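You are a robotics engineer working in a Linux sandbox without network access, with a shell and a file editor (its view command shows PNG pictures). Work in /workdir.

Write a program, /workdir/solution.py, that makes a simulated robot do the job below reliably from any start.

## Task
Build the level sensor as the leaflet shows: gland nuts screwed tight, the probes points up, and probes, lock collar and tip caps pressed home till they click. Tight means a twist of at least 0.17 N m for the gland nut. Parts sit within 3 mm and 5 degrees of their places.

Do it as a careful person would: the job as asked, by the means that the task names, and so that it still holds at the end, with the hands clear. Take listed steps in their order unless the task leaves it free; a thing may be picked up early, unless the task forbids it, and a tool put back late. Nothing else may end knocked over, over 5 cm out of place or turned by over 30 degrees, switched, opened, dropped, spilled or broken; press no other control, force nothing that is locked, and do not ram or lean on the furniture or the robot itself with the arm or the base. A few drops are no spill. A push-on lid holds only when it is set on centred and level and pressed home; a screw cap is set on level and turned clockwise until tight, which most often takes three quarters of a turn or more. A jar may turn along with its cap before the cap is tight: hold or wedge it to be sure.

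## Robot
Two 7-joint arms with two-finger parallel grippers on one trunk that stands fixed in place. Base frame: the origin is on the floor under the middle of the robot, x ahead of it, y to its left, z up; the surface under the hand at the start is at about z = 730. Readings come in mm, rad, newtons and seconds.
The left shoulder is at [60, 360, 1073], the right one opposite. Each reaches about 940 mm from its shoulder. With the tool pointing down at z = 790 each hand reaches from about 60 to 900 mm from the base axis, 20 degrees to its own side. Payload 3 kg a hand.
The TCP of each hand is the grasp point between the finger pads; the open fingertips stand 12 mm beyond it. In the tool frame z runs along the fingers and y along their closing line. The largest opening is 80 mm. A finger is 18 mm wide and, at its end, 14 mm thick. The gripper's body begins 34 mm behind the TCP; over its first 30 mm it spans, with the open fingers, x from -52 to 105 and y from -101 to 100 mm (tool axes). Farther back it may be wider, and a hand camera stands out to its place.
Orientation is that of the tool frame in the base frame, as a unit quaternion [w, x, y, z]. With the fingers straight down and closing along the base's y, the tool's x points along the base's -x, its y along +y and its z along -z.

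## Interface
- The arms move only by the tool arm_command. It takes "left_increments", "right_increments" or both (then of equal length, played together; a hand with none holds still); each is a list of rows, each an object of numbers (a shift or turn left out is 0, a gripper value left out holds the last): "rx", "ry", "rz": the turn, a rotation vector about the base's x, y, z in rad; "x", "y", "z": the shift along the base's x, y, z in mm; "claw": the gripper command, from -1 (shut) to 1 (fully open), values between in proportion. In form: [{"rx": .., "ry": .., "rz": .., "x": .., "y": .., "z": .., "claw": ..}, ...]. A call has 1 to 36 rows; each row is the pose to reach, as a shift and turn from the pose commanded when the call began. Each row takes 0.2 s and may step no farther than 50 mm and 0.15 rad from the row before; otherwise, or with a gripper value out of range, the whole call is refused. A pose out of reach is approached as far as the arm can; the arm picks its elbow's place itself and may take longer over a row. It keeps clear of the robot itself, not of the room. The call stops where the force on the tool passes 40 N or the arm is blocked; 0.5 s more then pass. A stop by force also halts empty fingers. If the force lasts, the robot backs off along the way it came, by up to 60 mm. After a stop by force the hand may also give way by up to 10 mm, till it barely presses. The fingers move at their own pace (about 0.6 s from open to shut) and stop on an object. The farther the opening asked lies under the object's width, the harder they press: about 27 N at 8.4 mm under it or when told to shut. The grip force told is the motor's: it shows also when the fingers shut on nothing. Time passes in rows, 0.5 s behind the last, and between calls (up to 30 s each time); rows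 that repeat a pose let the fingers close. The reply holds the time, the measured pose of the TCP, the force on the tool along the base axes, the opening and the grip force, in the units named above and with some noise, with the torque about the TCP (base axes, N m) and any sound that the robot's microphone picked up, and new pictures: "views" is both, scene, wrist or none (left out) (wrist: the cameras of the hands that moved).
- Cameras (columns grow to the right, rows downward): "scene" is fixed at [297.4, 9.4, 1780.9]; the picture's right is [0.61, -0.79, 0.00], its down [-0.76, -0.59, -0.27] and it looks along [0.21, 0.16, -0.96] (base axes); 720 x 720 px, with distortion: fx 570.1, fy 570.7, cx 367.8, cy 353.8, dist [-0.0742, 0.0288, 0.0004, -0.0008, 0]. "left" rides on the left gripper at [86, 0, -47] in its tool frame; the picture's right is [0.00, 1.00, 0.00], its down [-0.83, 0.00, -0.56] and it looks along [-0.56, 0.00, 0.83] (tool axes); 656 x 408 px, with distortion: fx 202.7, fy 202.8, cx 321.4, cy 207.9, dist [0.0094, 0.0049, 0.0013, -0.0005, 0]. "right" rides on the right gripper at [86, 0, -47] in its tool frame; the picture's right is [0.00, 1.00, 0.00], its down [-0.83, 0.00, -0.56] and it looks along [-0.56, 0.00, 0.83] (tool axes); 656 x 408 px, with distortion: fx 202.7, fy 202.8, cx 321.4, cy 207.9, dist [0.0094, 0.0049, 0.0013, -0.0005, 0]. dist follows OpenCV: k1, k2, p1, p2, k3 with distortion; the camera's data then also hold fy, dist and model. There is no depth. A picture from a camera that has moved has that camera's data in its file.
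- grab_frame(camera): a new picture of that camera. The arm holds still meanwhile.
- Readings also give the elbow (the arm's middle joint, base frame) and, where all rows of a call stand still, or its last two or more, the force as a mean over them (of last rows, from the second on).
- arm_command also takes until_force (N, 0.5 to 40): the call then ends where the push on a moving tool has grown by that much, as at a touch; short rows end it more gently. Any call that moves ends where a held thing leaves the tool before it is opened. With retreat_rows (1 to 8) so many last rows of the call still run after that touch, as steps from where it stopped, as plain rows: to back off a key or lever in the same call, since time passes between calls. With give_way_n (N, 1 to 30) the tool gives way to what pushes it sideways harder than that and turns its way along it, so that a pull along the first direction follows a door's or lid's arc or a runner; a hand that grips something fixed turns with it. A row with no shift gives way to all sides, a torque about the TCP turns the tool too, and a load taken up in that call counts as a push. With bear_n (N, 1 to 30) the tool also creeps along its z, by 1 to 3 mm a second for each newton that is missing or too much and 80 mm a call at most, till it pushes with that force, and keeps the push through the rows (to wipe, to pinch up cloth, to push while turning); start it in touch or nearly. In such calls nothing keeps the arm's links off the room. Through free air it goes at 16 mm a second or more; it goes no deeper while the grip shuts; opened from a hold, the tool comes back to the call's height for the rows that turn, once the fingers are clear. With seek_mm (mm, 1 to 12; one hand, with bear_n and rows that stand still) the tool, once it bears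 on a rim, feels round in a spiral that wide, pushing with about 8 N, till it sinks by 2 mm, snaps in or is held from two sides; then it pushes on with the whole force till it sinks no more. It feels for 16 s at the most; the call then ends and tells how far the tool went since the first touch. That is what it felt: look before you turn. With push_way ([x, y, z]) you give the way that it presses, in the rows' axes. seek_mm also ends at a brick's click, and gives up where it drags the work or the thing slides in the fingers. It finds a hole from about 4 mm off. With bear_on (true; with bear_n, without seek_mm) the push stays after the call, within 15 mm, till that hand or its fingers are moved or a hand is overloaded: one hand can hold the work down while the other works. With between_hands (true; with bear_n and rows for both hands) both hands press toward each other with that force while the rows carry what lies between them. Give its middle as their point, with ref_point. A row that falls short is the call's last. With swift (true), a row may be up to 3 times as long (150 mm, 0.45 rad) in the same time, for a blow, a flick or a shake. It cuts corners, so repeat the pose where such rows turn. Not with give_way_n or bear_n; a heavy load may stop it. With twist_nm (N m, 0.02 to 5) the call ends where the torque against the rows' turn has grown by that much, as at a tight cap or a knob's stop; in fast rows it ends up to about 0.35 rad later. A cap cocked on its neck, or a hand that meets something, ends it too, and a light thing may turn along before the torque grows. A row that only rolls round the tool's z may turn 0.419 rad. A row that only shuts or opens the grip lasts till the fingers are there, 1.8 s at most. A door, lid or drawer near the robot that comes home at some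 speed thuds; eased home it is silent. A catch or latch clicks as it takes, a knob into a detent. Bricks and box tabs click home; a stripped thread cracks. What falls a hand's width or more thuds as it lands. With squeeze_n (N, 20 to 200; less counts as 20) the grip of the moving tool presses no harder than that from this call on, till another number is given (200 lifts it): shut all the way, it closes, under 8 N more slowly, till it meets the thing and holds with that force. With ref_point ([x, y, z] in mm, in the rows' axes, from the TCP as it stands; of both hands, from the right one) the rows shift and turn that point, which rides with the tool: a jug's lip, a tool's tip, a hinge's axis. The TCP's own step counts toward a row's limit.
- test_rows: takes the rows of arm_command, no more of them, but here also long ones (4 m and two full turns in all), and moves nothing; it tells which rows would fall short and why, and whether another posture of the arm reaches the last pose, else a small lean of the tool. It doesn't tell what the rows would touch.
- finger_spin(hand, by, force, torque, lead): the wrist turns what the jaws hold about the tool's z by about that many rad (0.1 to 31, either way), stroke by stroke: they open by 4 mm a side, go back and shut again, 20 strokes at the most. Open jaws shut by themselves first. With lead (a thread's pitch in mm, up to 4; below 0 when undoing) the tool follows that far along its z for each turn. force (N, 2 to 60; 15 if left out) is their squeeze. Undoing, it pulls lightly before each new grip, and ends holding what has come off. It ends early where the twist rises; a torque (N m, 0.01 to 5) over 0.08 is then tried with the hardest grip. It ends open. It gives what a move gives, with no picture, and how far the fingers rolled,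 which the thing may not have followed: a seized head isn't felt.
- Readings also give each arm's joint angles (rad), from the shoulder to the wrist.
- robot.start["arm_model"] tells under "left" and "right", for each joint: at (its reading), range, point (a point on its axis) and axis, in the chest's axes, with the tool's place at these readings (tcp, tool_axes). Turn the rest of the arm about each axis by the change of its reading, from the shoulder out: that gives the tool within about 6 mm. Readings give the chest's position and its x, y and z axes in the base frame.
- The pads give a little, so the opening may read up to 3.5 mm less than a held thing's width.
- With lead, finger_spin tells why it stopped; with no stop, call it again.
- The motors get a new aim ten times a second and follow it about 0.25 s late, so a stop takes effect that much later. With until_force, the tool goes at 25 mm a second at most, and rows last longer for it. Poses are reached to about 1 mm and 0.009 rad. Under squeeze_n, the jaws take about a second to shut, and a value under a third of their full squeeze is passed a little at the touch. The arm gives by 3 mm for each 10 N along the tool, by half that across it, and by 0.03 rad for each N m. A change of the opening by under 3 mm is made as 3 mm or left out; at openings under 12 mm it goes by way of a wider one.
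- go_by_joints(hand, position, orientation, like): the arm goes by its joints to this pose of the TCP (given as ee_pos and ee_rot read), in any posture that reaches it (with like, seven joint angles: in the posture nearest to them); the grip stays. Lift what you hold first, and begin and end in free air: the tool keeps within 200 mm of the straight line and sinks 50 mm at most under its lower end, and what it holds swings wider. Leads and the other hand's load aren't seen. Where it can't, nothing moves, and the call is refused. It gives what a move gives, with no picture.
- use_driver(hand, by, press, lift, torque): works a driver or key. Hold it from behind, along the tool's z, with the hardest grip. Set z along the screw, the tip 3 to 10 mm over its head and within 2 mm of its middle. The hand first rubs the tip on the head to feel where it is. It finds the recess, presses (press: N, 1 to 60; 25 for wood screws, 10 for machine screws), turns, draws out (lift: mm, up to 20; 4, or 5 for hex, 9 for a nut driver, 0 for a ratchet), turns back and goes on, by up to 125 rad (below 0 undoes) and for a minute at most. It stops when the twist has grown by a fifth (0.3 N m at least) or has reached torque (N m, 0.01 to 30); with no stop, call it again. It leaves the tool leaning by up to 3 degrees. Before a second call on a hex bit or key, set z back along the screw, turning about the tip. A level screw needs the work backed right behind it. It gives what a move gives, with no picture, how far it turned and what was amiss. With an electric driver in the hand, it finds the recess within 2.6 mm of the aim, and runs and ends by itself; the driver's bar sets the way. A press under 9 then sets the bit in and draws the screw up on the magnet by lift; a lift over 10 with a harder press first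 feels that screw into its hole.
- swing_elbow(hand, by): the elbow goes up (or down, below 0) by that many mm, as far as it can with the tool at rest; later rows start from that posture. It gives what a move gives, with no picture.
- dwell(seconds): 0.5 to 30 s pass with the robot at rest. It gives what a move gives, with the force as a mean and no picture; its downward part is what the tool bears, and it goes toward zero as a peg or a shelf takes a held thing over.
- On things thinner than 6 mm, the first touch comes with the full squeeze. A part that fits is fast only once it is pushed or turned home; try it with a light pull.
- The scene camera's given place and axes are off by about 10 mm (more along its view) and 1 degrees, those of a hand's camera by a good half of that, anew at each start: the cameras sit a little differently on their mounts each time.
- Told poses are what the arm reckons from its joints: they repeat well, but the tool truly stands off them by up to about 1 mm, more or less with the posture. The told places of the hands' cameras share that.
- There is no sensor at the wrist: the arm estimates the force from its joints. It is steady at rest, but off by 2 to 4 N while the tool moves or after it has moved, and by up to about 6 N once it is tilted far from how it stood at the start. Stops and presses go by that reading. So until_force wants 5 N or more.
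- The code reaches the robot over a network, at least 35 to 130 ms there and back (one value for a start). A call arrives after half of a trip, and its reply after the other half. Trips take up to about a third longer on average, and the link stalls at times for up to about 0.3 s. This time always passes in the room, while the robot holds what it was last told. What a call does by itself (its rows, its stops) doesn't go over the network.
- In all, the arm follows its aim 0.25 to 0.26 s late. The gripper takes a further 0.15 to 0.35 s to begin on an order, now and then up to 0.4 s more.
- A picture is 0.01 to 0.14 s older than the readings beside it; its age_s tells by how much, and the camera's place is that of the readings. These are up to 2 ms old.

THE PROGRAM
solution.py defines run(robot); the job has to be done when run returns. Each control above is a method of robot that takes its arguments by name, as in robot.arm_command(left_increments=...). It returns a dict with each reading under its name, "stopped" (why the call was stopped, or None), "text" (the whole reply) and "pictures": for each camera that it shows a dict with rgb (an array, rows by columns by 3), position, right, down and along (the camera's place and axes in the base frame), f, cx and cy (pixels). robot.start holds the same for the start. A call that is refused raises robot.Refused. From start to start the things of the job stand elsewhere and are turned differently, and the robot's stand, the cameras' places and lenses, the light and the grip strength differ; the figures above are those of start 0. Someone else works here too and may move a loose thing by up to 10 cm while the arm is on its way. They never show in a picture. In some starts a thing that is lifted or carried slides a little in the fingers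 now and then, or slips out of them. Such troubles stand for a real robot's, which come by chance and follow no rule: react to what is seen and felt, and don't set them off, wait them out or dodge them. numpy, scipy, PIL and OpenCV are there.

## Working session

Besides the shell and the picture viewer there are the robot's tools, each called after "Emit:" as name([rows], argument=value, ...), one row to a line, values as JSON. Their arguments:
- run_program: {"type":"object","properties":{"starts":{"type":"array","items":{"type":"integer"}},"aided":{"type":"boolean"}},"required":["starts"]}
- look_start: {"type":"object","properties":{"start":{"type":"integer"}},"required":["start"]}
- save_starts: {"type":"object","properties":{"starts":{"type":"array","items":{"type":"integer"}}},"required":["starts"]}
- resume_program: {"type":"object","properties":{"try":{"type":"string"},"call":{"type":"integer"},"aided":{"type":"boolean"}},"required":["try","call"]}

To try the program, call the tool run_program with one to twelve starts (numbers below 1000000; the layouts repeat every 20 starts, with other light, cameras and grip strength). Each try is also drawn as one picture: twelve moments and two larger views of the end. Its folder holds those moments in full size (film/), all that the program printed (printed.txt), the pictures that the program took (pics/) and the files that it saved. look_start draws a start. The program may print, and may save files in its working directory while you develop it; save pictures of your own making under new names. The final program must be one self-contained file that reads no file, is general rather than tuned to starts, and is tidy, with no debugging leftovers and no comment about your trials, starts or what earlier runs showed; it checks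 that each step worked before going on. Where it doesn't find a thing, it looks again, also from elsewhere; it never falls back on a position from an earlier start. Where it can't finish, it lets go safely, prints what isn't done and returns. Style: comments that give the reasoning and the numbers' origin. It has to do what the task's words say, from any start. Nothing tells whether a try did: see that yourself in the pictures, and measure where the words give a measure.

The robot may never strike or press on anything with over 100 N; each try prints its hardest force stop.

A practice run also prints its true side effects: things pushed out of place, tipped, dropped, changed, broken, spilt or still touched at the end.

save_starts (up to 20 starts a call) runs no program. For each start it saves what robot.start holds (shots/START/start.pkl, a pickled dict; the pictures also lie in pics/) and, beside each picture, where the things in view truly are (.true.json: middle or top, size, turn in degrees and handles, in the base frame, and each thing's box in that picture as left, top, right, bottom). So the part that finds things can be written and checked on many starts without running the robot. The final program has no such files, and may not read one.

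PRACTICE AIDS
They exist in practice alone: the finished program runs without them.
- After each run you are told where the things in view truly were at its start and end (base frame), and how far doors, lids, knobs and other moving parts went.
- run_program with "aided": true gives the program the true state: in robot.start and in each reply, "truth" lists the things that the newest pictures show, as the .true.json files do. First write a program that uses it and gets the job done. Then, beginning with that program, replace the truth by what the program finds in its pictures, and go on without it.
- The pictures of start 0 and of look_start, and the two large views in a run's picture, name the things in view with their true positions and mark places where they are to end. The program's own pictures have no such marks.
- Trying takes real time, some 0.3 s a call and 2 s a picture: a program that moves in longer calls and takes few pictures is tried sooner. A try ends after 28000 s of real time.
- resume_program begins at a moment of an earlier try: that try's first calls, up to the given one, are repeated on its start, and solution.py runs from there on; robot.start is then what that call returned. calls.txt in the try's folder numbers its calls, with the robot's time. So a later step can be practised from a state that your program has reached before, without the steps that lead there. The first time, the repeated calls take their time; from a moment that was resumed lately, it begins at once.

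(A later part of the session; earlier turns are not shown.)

```bash
cd /workdir; cat runs/007*/printed.txt | sed 's/: the force on the tool changed.*//; s/gland //g' | cut -c1-250 | grep -v '^n '
```

```text
bar [563.27 614.43  -1.6 ]
down left 49.7 [561.2, 556.5, 758.5] [0.001, 0.718, 0.697, -0.001] F [-0.6, 0.8, 0.3] T [-0.18, -0.15, 0.06] gap 65.6 0.0 stop None
empty left 51.2 [561.2, 556.6, 758.6] [0.001, 0.718, 0.697, -0.001] F [-0.5, 0.9, 0.3] T [-0.18, -0.13, 0.06] gap 65.6 0.1 stop None
lifted left 55.7 [561.4, 556.2, 818.0] [0.0, 0.718, 0.696, -0.001] F [0.6, 0.7, -2.0] T [-0.23, 0.06, 0.03] gap 49.9 27.2 stop None
   TRUE [('mounting plate', [563.0, 616.0, 809.0], -92.0, 4), ('ground probe', [639.0, 649.0, 842.0], -92.0, 0), ('ground probe', [637.0, 599.0, 842.0], -92.0, 0)]
   TRUE [('mounting plate', [499.0, 225.0, 793.0], 0.0, 10)]
STOP left stopped in row 5 (left hand)
set left 64.2 [558.8, 224.1, 786.7] [-0.004, 0.0, 1.0, 0.001] F [0.3, 0.2, 2.0] T [-0.22, 0.02, 0.04] gap 49.7 27.4 stop stopped in row 5 (left hand)
   TRUE [('sensor head', [510.0, 225.0, 762.0], 0.0, 0), ('mounting plate', [499.0, 225.0, 780.0], 0.0, 0)]
STOP right stopped in row 4 (right hand): the force on the tool passed its limit at 40 N (the readings are from after the stop); the commanded pose is now the measured one
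 right 78.5 [701.1, -38.1, 815.3] [-0.001, 1.0, 0.023, -0.004] F [0.6, -1.4, 2.4] T [0.11, 0.2, 0.05] gap 40.0 0.1 stop stopped in row 4 (right hand): the force on the tool passed its limit at 40 N (the readings are from after the stop); the commande
STOP right stopped in row 1 (right hand)
grip right 80.8 [701.5, -38.0, 815.2] [-0.001, 1.0, 0.023, -0.006] F [0.4, -0.7, 0.8] T [-0.1, 0.08, 0.03] gap 0.0 21.2 stop None
tilted right 91.0 [519.7, -210.8, 789.5] [-0.485, -0.004, 0.874, 0.002] F [-0.5, -2.1, -1.9] T [0.24, 0.14, -0.21] gap 0.0 20.9 stop None
   TRUE [('nut', [528.0, 70.0, 748.0], 132.0, 0), ('nut', [728.0, 63.0, 739.0], -113.0, 0), ('nut', [702.0, -39.0, 742.0], -87.0, 90)]
STOP right stopped in row 5 (right hand)
down right 93.7 [520.1, -210.2, 750.2] [-0.484, -0.004, 0.875, 0.001] F [1.3, -2.3, 0.1] T [0.1, 0.03, -0.1] gap 0.0 21.3 stop stopped in row 5 (right hand)
   TRUE [('nut', [528.0, 70.0, 748.0], 132.0, 0), ('nut', [728.0, 63.0, 739.0], -113.0, 0), ('nut', [702.0, -39.0, 742.0], -87.0, 90)]
   TRUE [('nut', [528.0, 70.0, 748.0], 132.0, 0), ('nut', [728.0, 63.0, 739.0], -113.0, 0), ('nut', [702.0, -39.0, 742.0], -87.0, 90)]
round [528.99  69.74]
head [499.53 224.99   0.01]
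STOP right stopped in row 5 (right hand)
on stud right 116.9 [453.8, 225.5, 806.8] [0.001, 0.708, -0.706, 0.001] F [-0.1, -0.6, -0.1] T [0.16, -0.18, 0.17] gap 22.7 27.0 stop stopped in row 5 (right hand)
bottom 788.8
   TRUE [('nut', [454.0, 224.0, 798.0], -137.0, 0), ('nut', [728.0, 63.0, 739.0], -113.0, 0), ('nut', [702.0, -39.0, 742.0], -87.0, 90)]
spin right 178.6 [453.9, 224.2, 802.8] [0.002, 0.504, 0.863, 0.001] F [-0.7, 0.9, 0.2] T [-0.24, -0.2, 0.08] gap 35.9 0.2 stop None
   >> ['stops so far: 1, the hardest at 40 N', 'fingers rolled: 18.326', 'strokes: 7'] ['stops so far', 'fingers rolled', 'strokes']
   TRUE [('sensor head', [509.0, 225.0, 762.0], 1.0, 0), ('nut', [454.0, 224.0, 794.0], -105.0, 0), ('nut', [728.0, 63.0, 739.0], -113.0, 0), ('nut', [702.0, -39.0, 742.0], -87.0, 90)]
spin right 237.7 [453.8, 223.7, 800.2] [-0.001, -0.645, 0.764, -0.001] F [0.3, 0.1, -1.2] T [-0.07, -0.1, 0.03] gap 35.6 0.1 stop the twist at the wrist rose to the torque asked for
   >> ['stops so far: 1, the hardest at 40 N', 'fingers rolled: 9.913', 'strokes: 6', 'stopped: the twist at the wrist rose to the torque asked for'] ['stops so far', 'fingers rolled', 'strokes']
   TRUE [('sensor head', [509.0, 225.0, 762.0], 1.0, 0), ('nut', [454.0, 224.0, 792.0], -144.0, 0), ('nut', [728.0, 63.0, 739.0], -113.0, 0), ('nut', [702.0, -39.0, 742.0], -87.0, 90)]
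[0.677, 0.716, 0.372, 1.548, -0.3, 0.937, -0.255]
round [697.72 -38.26]
STOP right stopped in row 1 (right hand): the force on the tool passed its limit at 40 N (the readings are from after the stop); the commanded pose is now the measured one
STOP right stopped in row 1 (right hand)
head [499.01 224.68   0.01]
on stud right 260.8 [498.8, 225.1, 835.6] [-0.001, 0.709, -0.705, 0.003] F [-1.2, 0.1, -0.9] T [0.0, -0.2, 0.01] gap 0.0 21.2 stop None
bottom 785.2
   TRUE [('nut', [454.0, 224.0, 792.0], -144.0, 0), ('nut', [728.0, 63.0, 739.0], -113.0, 0), ('nut', [702.0, -39.0, 742.0], -87.0, 90)]
stroke right 267.4 [499.4, 224.2, 834.6] [-0.001, 0.216, 0.976, -0.002] F [0.9, -1.0, -0.6] T [0.12, 0.08, 0.08] gap 0.0 21.0 stop None
   TRUE [('nut', [454.0, 224.0, 792.0], -144.0, 0), ('nut', [728.0, 63.0, 739.0], -113.0, 0), ('nut', [702.0, -39.0, 742.0], -87.0, 90)]
stroke right 275.0 [498.7, 224.7, 834.4] [0.0, 0.215, 0.977, -0.002] F [-0.4, 0.3, -0.6] T [-0.1, -0.2, 0.01] gap 0.0 21.2 stop None
   TRUE [('nut', [454.0, 224.0, 792.0], -144.0, 0), ('nut', [728.0, 63.0, 739.0], -113.0, 0), ('nut', [702.0, -39.0, 742.0], -87.0, 90)]
stroke right 282.6 [499.7, 224.2, 833.7] [-0.001, 0.216, 0.976, -0.001] F [1.1, -0.7, -1.4] T [0.04, 0.02, 0.03] gap 0.0 21.5 stop None
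   TRUE [('nut', [454.0, 224.0, 792.0], -144.0, 0), ('nut', [728.0, 63.0, 739.0], -113.0, 0), ('nut', [702.0, -39.0, 742.0], -87.0, 90)]
stroke right 290.2 [499.1, 225.1, 833.1] [0.0, 0.217, 0.976, -0.002] F [-0.4, -1.1, -1.2] T [0.02, -0.18, -0.01] gap 0.0 21.0 stop None
   TRUE [('nut', [454.0, 224.0, 792.0], -144.0, 0), ('nut', [728.0, 63.0, 739.0], -113.0, 0), ('nut', [702.0, -39.0, 742.0], -87.0, 90)]
stroke right 297.8 [499.3, 224.8, 831.7] [0.0, 0.215, 0.977, -0.001] F [0.2, -0.2, -0.6] T [-0.07, -0.11, 0.02] gap 0.0 20.9 stop None
   TRUE [('nut', [454.0, 224.0, 792.0], -144.0, 0), ('nut', [728.0, 63.0, 739.0], -113.0, 0), ('nut', [702.0, -39.0, 742.0], -87.0, 90)]
stroke right 305.5 [499.3, 225.1, 830.8] [0.0, 0.214, 0.977, -0.001] F [-0.4, -0.8, -1.9] T [0.08, -0.13, 0.08] gap 0.0 20.7 stop None
   TRUE [('nut', [454.0, 224.0, 792.0], -144.0, 0), ('nut', [728.0, 63.0, 739.0], -113.0, 0), ('nut', [702.0, -39.0, 742.0], -87.0, 90)]
stroke right 313.3 [499.4, 225.0, 830.0] [0.001, 0.216, 0.976, -0.001] F [-0.2, 0.5, 0.3] T [-0.03, -0.1, -0.03] gap 0.0 21.4 stop None
   TRUE [('nut', [454.0, 224.0, 792.0], -144.0, 0), ('nut', [728.0, 63.0, 739.0], -113.0, 0), ('nut', [702.0, -39.0, 742.0], -87.0, 90)]
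spin right 315.5 [499.1, 225.2, 829.6] [0.001, 0.211, 0.978, -0.002] F [-1.0, 0.7, 0.4] T [-0.08, -0.17, -0.04] gap 0.0 21.0 stop the jaws are shut, and hold nothing
   >> ['stops so far: 2, the hardest at 40 N', 'fingers rolled: 0.0', 'strokes: 0', 'stopped: the jaws are shut, and hold nothing'] ['stops so far', 'fingers rolled', 'strokes']
   TRUE [('sensor head', [509.0, 225.0, 762.0], 1.0, 0), ('nut', [454.0, 224.0, 792.0], -144.0, 0), ('nut', [728.0, 63.0, 739.0], -113.0, 0), ('nut', [702.0, -39.0, 742.0], -87.0, 90)]
[0.929, 0.728, 0.0, 1.386, -0.003, 1.03, 1.354]
round [727.71  62.72]
head [498.9  224.29   0.02]
STOP right stopped in row 5 (right hand)
on stud right 339.9 [545.5, 224.9, 807.1] [-0.001, -0.705, 0.709, 0.002] F [-0.5, 0.0, -0.4] T [-0.08, -0.2, 0.1] gap 22.9 27.0 stop stopped in row 5 (right hand)
bottom 788.8000000000001
   TRUE [('nut', [454.0, 224.0, 792.0], -144.0, 0), ('nut', [546.0, 225.0, 798.0], -160.0, 0), ('nut', [702.0, -39.0, 742.0], -87.0, 90)]
spin right 403.2 [545.1, 224.8, 802.4] [-0.002, 0.507, 0.862, -0.001] F [-0.4, 1.0, -0.4] T [-0.18, -0.15, 0.03] gap 37.0 0.1 stop None
   >> ['stops so far: 2, the hardest at 40 N', 'fingers rolled: 18.326', 'strokes: 7'] ['stops so far', 'fingers rolled', 'strokes']
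   TRUE [('sensor head', [509.0, 225.0, 762.0], 0.0, 0), ('nut', [453.0, 224.0, 792.0], -144.0, 0), ('nut', [545.0, 225.0, 794.0], -134.0, 0), ('nut', [702.0, -39.0, 742.0], -87.0, 90)]
spin right 469.8 [545.0, 223.9, 800.0] [-0.002, 0.51, 0.86, 0.001] F [-0.3, -0.3, -0.5] T [-0.04, -0.14, 0.06] gap 36.1 0.1 stop None
   >> ['stops so far: 2, the hardest at 40 N', 'fingers rolled: 15.708', 'strokes: 6'] ['stops so far', 'fingers rolled', 'strokes']
   TRUE [('sensor head', [509.0, 224.0, 762.0], 0.0, 0), ('nut', [453.0, 224.0, 792.0], -145.0, 0), ('nut', [545.0, 224.0, 792.0], -169.0, 0), ('nut', [702.0, -39.0, 742.0], -87.0, 90)]
[0.981, 0.881, -0.157, 1.206, 0.145, 1.061, 1.88]
```

```bash
cd /workdir; ls; ls tmp runs
```

```text
pics
runs
shots
solution.py
src
start0
tmp
runs:
002_start1
003_start0
004_start0
005_start0
006_start0
007_start0

tmp:
a.png
b.png
base.py
cal.py
col.py
exp.py
exphead.py
geo.py
leafs.py
meas.py
meas2.py
mont.py
mountL.npy
mountR.npy
pad.py
sheet.py
sheet0.png
sheet12.png
sheet16.png
sheet4.png
sheet8.png
vis.py
```

```bash
cd /workdir; cat tmp/exphead.py; cat tmp/vis.py; cat tmp/mont.py
```

```text
import numpy as np, cv2, pickle, time
from PIL import Image
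from scipy.spatial.transform import Rotation as Rot
DOWN=np.diag([-1.,1,-1])
def rz(a): return Rot.from_euler('z',a,degrees=True).as_matrix()
def ry(a): return Rot.from_euler('y',a,degrees=True).as_matrix()
def rx(a): return Rot.from_euler('x',a,degrees=True).as_matrix()
class B:
    def __init__(s,robot):
        s.r=robot; s.last=robot.start; s.n=0
    def pose(s,h):
        q=s.last[h+'_ee_rot']
        return np.array(s.last[h+'_ee_pos'],float),Rot.from_quat([q[1],q[2],q[3],q[0]]).as_matrix()
    def rows(s,h,p,R,step=45,rstep=.14,claw=None):
        p0,R0=s.pose(h)
        if p is None: p=p0
        if R is None: R=R0
        d=np.array(p,float)-p0; w=Rot.from_matrix(R@R0.T).as_rotvec()
        n=max(1,int(np.ceil(max(np.linalg.norm(d)/step,np.linalg.norm(w)/rstep))))
        out=[]
        for i in range(1,n+1):
            f=i/n
            row=dict(zip(('x','y','z','rx','ry','rz'),[float(v) for v in np.r_[d*f,w*f]]))
            if claw is not None: row['claw']=claw
            out.append(row)
        return out
    def cmd(s,h,rows,**k):
        s.last=s.r.arm_command(**{h+'_increments':rows},**k)
        if s.last['stopped']: print('STOP',h,s.last['stopped'])
        return s.last
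    def go(s,h,p=None,R=None,step=45,claw=None,**k):
        return s.cmd(h,s.rows(h,p,R,step,claw=claw),**k)
    def grip(s,h,mm,**k):
        return s.cmd(h,[{'claw':mm/40-1}],**k)
    def snap(s,c,name=None):
        r=s.r.grab_frame(camera=c)
        p=r['pictures'][c]
        if name:
            pickle.dump((p,{k:v for k,v in s.last.items() if k!='pictures'}),open(name+'.pkl','wb'))
        return p
    def show(s,h,tag=''):
        l=s.last
        print(tag,h,l['time_s'],l[h+'_ee_pos'],l[h+'_ee_rot'],'F',l[h+'_ft_force'],'T',l[h+'_torque'],'gap',l[h+'_finger_gap'],l[h+'_gripper_force'],'stop',l['stopped'])
import numpy as np, cv2, pickle
from functools import cached_property
from scipy.ndimage import map_coordinates
from scipy.spatial.transform import Rotation
from PIL import Image
def turn(v): return Rotation.from_rotvec(v).as_matrix()
def yawed(a): return turn([0,0,a])
class View:
    def __init__(self, picture, mount):
        self.K=np.array([[picture['f'],0,picture['cx']],[0,picture['fy'],picture['cy']],[0,0,1.]])
        h,w=picture['rgb'].shape[:2]
        maps=cv2.initUndistortRectifyMap(self.K,np.array(picture['dist'],float),None,self.K,(w,h),cv2.CV_32FC1)
        self.rgb=cv2.remap(picture['rgb'].astype(np.float32),*maps,cv2.INTER_CUBIC,borderMode=cv2.BORDER_REPLICATE).clip(0,255)
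        self.valid=(maps[0]>1)&(maps[0]<w-2)&(maps[1]>1)&(maps[1]<h-2)
        self.told=np.array(picture['position'],float),np.array([picture[k] for k in ('right','down','along')],float)
        self.mount=mount
    def pose(self,mount=None):
        m=self.mount if mount is None else mount
        c,A=self.told
        return c+m[:3]@A, turn(m[3:])@A
    def project(self,P,mount=None):
        c,A=self.pose(mount)
        q=(np.asarray(P,float)-c)@A.T@self.K.T
        return q[...,:2]/np.maximum(q[...,2:],5)
    def rays(self,uv):
        uv=np.asarray(uv,float)
        return np.concatenate([uv,np.ones_like(uv[...,:1])],-1)@np.linalg.inv(self.K).T@self.pose()[1]
    def on_level(self,uv,z):
        c=self.pose()[0];d=self.rays(uv)
        return c+d*((z-c[2])/np.minimum(d[...,2:],-1e-3))
    def feat(self,w): return self.rgb@np.array(w,np.float32)
def sample(im,uv): return map_coordinates(im,[uv[...,1],uv[...,0]],order=1,mode='nearest')
def trace(view,uv,weights,reach,floor=6):
    hull=cv2.convexHull(uv.astype(np.float32),returnPoints=False)[:,0]
    a,b=hull,np.roll(hull,-1)
    L=np.linalg.norm(uv[b]-uv[a],axis=1); cum=np.r_[0,np.cumsum(L)]
    n=int(np.clip(cum[-1]/2,16,300))
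    s=(np.arange(n)+.5)*cum[-1]/n
    k=np.searchsorted(cum,s)-1
    a,b,t=a[k],b[k],((s-cum[k])/L[k])[:,None]
    p=uv[a]*(1-t)+uv[b]*t
    d=(uv[b]-uv[a])/L[k][:,None]
    nrm=np.c_[d[:,1],-d[:,0]]
    nrm*=np.sign(((p-uv[hull].mean(0))*nrm).sum(1))[:,None]
    ok=sample(view.valid.astype(np.float32),p)>.99
    ok&=(p[:,0]>2)&(p[:,1]>2)&(p[:,0]<653)&(p[:,1]<405)
    off=np.arange(-reach-1.25,reach+1.3,.5)
    pts=p[:,None]+off[None,:,None]*nrm[:,None]
    if weights is None:
        prof=np.stack([sample(view.rgb[...,i],pts) for i in range(3)],-1)
        g=np.linalg.norm(prof[:,:-3]-prof[:,3:],axis=2)
    else:
        prof=sample(view.feat(weights),pts); g=prof[:,:-3]-prof[:,3:]
    mid=off[:-3]+.75
    i=np.argmax((g*np.exp(-.5*(mid/reach)**2))[:,1:-1],1)+1
    r=np.arange(n);g0,g1,g2=g[r,i-1],g[r,i],g[r,i+1]
    e=mid[i]+.5*np.clip(.5*(g0-g2)/np.minimum(g0-2*g1+g2,-1e-6),-1,1)
    ok&=g1>floor
    return a[ok],b[ok],t[ok],nrm[ok],(p+e[:,None]*nrm)[ok],n
def fit(outlines,x0,sigma,views,reaches=(6,3,2,2),verbose=False):
    x0=np.array(x0,float);x=x0.copy();sigma=np.array(sigma,float)
    for reach in reaches:
        marks=[[trace(v,uv,w,reach) for uv,w in outlines(x,v)] for v in views]
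        def res(x):
            return np.concatenate([((uv[a]*(1-t)+uv[b]*t-e)*n).sum(1) for v,mk in zip(views,marks) for (uv,_),(a,b,t,n,e,_) in zip(outlines(x,v),mk)])
        r=res(x);J=np.array([(res(x+d)-r)/1e-2 for d in np.diag(sigma)*1e-2]).T
        u=np.zeros(len(x));u0=(x-x0)/sigma
        for _ in range(6):
            w=1/(1+((r+J@u)/(.25*reach))**2)/1.0
            H=J.T@(J*w[:,None])+np.eye(len(x))
            u=-np.linalg.solve(H,J.T@(w*r)+u0)
        x=x+u*sigma
    r=res(x)
    if verbose: print('n',len(r),'in',(abs(r)<1).mean().round(2),'rms',np.sqrt((r[abs(r)<1]**2).mean()).round(3),'sd',(np.sqrt(np.diag(np.linalg.inv(H)))*sigma).round(3))
    return x
def ring(r,z=0,n=24,c=(0,0)):
    a=np.arange(n)*2*np.pi/n
    return np.c_[c[0]+r*np.cos(a),c[1]+r*np.sin(a),np.full(n,z)]
def box(l,w,*zs): return np.array([[i*l/2,j*w/2,z] for i in(-1,1) for j in(-1,1) for z in zs])
def load(f,mount): return View(pickle.load(open(f,'rb'))[0],mount)
def draw(v,pieces,sc=4,pad=12,size=None):
    allp=np.vstack([p for p,_ in pieces]);lo=np.maximum(allp.min(0)-pad,0).astype(int);hi=np.minimum(allp.max(0)+pad,[655,407]).astype(int)
    if size: sc=size/max(hi-lo)
    im=cv2.resize(v.rgb[lo[1]:hi[1],lo[0]:hi[0]],None,fx=sc,fy=sc,interpolation=cv2.INTER_CUBIC).clip(0,255).astype(np.uint8)
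    for p,_ in pieces:
        h=cv2.convexHull((((p-lo+.5)*sc-.5)*16).astype(np.int32));cv2.polylines(im,[h],True,(255,0,255),1,cv2.LINE_AA,4)
    return im
def sheet(ims,cols,f='a.png'):
    H=max(i.shape[0] for i in ims);W=max(i.shape[1] for i in ims)
    ims=[np.pad(i,((0,H-i.shape[0]),(0,W-i.shape[1]),(0,0))) for i in ims]
    while len(ims)%cols: ims.append(np.zeros_like(ims[0]))
    Image.fromarray(np.vstack([np.hstack(ims[i:i+cols]) for i in range(0,len(ims),cols)])).save('/workdir/tmp/'+f)
DARK=(-.4,-.4,-.2)
MOUNT={'left':np.array([-1.24553, -1.89399, -0.15759, -0.00854, 0.0029, 0.00547]),'right':np.array([0.82683, -1.68423, -9.08832, -0.00139, -0.00024, 0.00322])}
class X(B):
    def mv(s,h,p=None,R=None,n=1,step=45,**k):
        rows=s.rows(h,p,R,step)
        if len(rows)>34:
            s.cmd(h,rows[:len(rows)//2]); rows=s.rows(h,p,R,step)
        return s.cmd(h,rows+[rows[-1]]*n,**k)
    def fine(s,h,p,R):
        s.mv(h,p,R)
        for _ in range(2):
            if np.linalg.norm(s.pose(h)[0]-p)<.35: break
            s.mv(h,p,R,n=0)
    def rel(s,h,d,step=20,**k):
        n=max(1,int(np.ceil(np.linalg.norm(d)/step)))
        return s.cmd(h,[dict(x=d[0]*i/n,y=d[1]*i/n,z=d[2]*i/n) for i in range(1,n+1)],**k)
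    def view(s,h,name): return View(s.snap(h,name),MOUNT[h])
    def extra(s):
        std=('time_s','left','right','chest')
        print('   >>',[l for l in s.last['text'].split('\n') if not l.startswith(std)],[k for k in s.last if not k.startswith(std) and k not in('text','stopped','pictures','truth')])
    def truth(s,*names):
        t=s.r.grab_frame(camera='scene').get('truth')
        print('   TRUE',[(a['name'],a['centre'],a['yaw'],a['tilt']) for a in t if any(n in a['name'] for n in names)])
def fhead(views,x0,studs=True):
    def out(x,v):
        P=lambda V:v.project(V@yawed(x[2]).T+[x[0],x[1],0])
        return [(P(box(155.5,75.3,773.5,731)),(-1,0,1))]+[(P(np.r_[ring(6,793,24,(k*46,0)),ring(6,774,24,(k*46,0))]),(1,0,-1)) for k in(-1,0,1) if studs]
    x=fit(out,x0,[5,5,.1],views,(10,6,3,2,2),True);print('head',x);return x
def fbar(views,x0,l,w,t,wt,r):
    def out(x,v):
        P=lambda V:v.project(V@yawed(x[2]).T+[x[0],x[1],751+t])
        return [(P(box(l,w,0,-t)),wt)]+[(P(ring(r,0,24,(k*46,0))),DARK) for k in(-1,0,1)]
    x=fit(out,x0,[5,5,.1],views,(8,4,3,2,2),True);print('bar',x);return x
def fround(views,x0,prof,wt=None,hole=None):
    def out(x,v):
        return [(v.project(np.vstack([ring(r,z,24,x) for r,z in prof])),wt)]+([(v.project(ring(*hole,24,x)),DARK)] if hole else [])
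    x=fit(out,x0,[3,3],views,(6,4,3,2,2),True);print('round',x);return x
np.set_printoptions(suppress=True,precision=2,linewidth=150)
import numpy as np, cv2, pickle
from functools import cached_property
from scipy.ndimage import map_coordinates
from scipy.spatial.transform import Rotation
from PIL import Image
def turn(v): return Rotation.from_rotvec(v).as_matrix()
def yawed(a): return turn([0,0,a])
class View:
    def __init__(self, picture, mount):
        self.K=np.array([[picture['f'],0,picture['cx']],[0,picture['fy'],picture['cy']],[0,0,1.]])
        h,w=picture['rgb'].shape[:2]
        maps=cv2.initUndistortRectifyMap(self.K,np.array(picture['dist'],float),None,self.K,(w,h),cv2.CV_32FC1)
        self.rgb=cv2.remap(picture['rgb'].astype(np.float32),*maps,cv2.INTER_CUBIC,borderMode=cv2.BORDER_REPLICATE).clip(0,255)
        self.valid=(maps[0]>1)&(maps[0]<w-2)&(maps[1]>1)&(maps[1]<h-2)
        self.told=np.array(picture['position'],float),np.array([picture[k] for k in ('right','down','along')],float)
        self.mount=mount
    def pose(self,mount=None):
        m=self.mount if mount is None else mount
        c,A=self.told
        return c+m[:3]@A, turn(m[3:])@A
    def project(self,P,mount=None):
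        c,A=self.pose(mount)
        q=(np.asarray(P,float)-c)@A.T@self.K.T
        return q[...,:2]/np.maximum(q[...,2:],5)
    def rays(self,uv):
        uv=np.asarray(uv,float)
        return np.concatenate([uv,np.ones_like(uv[...,:1])],-1)@np.linalg.inv(self.K).T@self.pose()[1]
    def on_level(self,uv,z):
        c=self.pose()[0];d=self.rays(uv)
        return c+d*((z-c[2])/np.minimum(d[...,2:],-1e-3))
    def feat(self,w): return self.rgb@np.array(w,np.float32)
def sample(im,uv): return map_coordinates(im,[uv[...,1],uv[...,0]],order=1,mode='nearest')
def trace(view,uv,weights,reach,floor=6):
    hull=cv2.convexHull(uv.astype(np.float32),returnPoints=False)[:,0]
    a,b=hull,np.roll(hull,-1)
    L=np.linalg.norm(uv[b]-uv[a],axis=1); cum=np.r_[0,np.cumsum(L)]
    n=int(np.clip(cum[-1]/2,16,300))
    s=(np.arange(n)+.5)*cum[-1]/n
    k=np.searchsorted(cum,s)-1
    a,b,t=a[k],b[k],((s-cum[k])/L[k])[:,None]
    p=uv[a]*(1-t)+uv[b]*t
    d=(uv[b]-uv[a])/L[k][:,None]
    nrm=np.c_[d[:,1],-d[:,0]]
    nrm*=np.sign(((p-uv[hull].mean(0))*nrm).sum(1))[:,None]
    ok=sample(view.valid.astype(np.float32),p)>.99
    ok&=(p[:,0]>2)&(p[:,1]>2)&(p[:,0]<653)&(p[:,1]<405)
    off=np.arange(-reach-1.25,reach+1.3,.5)
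    pts=p[:,None]+off[None,:,None]*nrm[:,None]
    if weights is None:
        prof=np.stack([sample(view.rgb[...,i],pts) for i in range(3)],-1)
        g=np.linalg.norm(prof[:,:-3]-prof[:,3:],axis=2)
    else:
        prof=sample(view.feat(weights),pts); g=prof[:,:-3]-prof[:,3:]
    mid=off[:-3]+.75
    i=np.argmax((g*np.exp(-.5*(mid/reach)**2))[:,1:-1],1)+1
    r=np.arange(n);g0,g1,g2=g[r,i-1],g[r,i],g[r,i+1]
    e=mid[i]+.5*np.clip(.5*(g0-g2)/np.minimum(g0-2*g1+g2,-1e-6),-1,1)
    ok&=g1>floor
    return a[ok],b[ok],t[ok],nrm[ok],(p+e[:,None]*nrm)[ok],n
def fit(outlines,x0,sigma,views,reaches=(6,3,2,2),verbose=False):
    x0=np.array(x0,float);x=x0.copy();sigma=np.array(sigma,float)
    for reach in reaches:
        marks=[[trace(v,uv,w,reach) for uv,w in outlines(x,v)] for v in views]
        def res(x):
            return np.concatenate([((uv[a]*(1-t)+uv[b]*t-e)*n).sum(1) for v,mk in zip(views,marks) for (uv,_),(a,b,t,n,e,_) in zip(outlines(x,v),mk)])
        r=res(x);J=np.array([(res(x+d)-r)/1e-2 for d in np.diag(sigma)*1e-2]).T
        u=np.zeros(len(x));u0=(x-x0)/sigma
        for _ in range(6):
            w=1/(1+((r+J@u)/(.25*reach))**2)/1.0
            H=J.T@(J*w[:,None])+np.eye(len(x))
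            u=-np.linalg.solve(H,J.T@(w*r)+u0)
        x=x+u*sigma
    r=res(x)
    if verbose: print('n',len(r),'in',(abs(r)<1).mean().round(2),'rms',np.sqrt((r[abs(r)<1]**2).mean()).round(3),'sd',(np.sqrt(np.diag(np.linalg.inv(H)))*sigma).round(3))
    return x
def ring(r,z=0,n=24,c=(0,0)):
    a=np.arange(n)*2*np.pi/n
    return np.c_[c[0]+r*np.cos(a),c[1]+r*np.sin(a),np.full(n,z)]
def box(l,w,*zs): return np.array([[i*l/2,j*w/2,z] for i in(-1,1) for j in(-1,1) for z in zs])
def load(f,mount): return View(pickle.load(open(f,'rb'))[0],mount)
def draw(v,pieces,sc=4,pad=12,size=None):
    allp=np.vstack([p for p,_ in pieces]);lo=np.maximum(allp.min(0)-pad,0).astype(int);hi=np.minimum(allp.max(0)+pad,[655,407]).astype(int)
    if (hi<=lo+2).any(): return np.zeros((10,10,3),np.uint8)
    if size: sc=size/max(hi-lo)
    im=cv2.resize(v.rgb[lo[1]:hi[1],lo[0]:hi[0]],None,fx=sc,fy=sc,interpolation=cv2.INTER_CUBIC).clip(0,255).astype(np.uint8)
    for p,_ in pieces:
        h=cv2.convexHull((((p-lo+.5)*sc-.5)*16).astype(np.int32));cv2.polylines(im,[h],True,(255,0,255),1,cv2.LINE_AA,4)
    return im
def sheet(ims,cols,f='a.png'):
    H=max(i.shape[0] for i in ims);W=max(i.shape[1] for i in ims)
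    ims=[np.pad(i,((0,H-i.shape[0]),(0,W-i.shape[1]),(0,0))) for i in ims]
    while len(ims)%cols: ims.append(np.zeros_like(ims[0]))
    Image.fromarray(np.vstack([np.hstack(ims[i:i+cols]) for i in range(0,len(ims),cols)])).save('/workdir/tmp/'+f)
import sys,pickle,numpy as np,cv2
from PIL import Image
# usage: mont.py out cols scale rot files...
out,cols,sc,rot=sys.argv[1],int(sys.argv[2]),float(sys.argv[3]),int(sys.argv[4])
ims=[]
for f in sys.argv[5:]:
    crop=None
    if '@' in f: f,crop=f.split('@'); crop=[int(x) for x in crop.split(',')]
    im=pickle.load(open(f,'rb'))[0]['rgb'] if f.endswith('.pkl') else np.array(Image.open(f).convert('RGB'))
    if crop: im=im[crop[1]:crop[3],crop[0]:crop[2]]
    if rot: im=im[::-1,::-1]
    im=cv2.resize(np.ascontiguousarray(im),None,fx=sc,fy=sc,interpolation=cv2.INTER_CUBIC)
    cv2.putText(im,f.split('/')[-1],(3,14),0,.5,(255,0,255),1)
    ims.append(im)
H=max(i.shape[0] for i in ims);W=max(i.shape[1] for i in ims)
ims=[np.pad(i,((0,H-i.shape[0]),(0,W-i.shape[1]),(0,0))) for i in ims]
while len(ims)%cols: ims.append(np.zeros_like(ims[0]))
Image.fromarray(np.vstack([np.hstack(ims[i:i+cols]) for i in range(0,len(ims),cols)])).save(out)
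```

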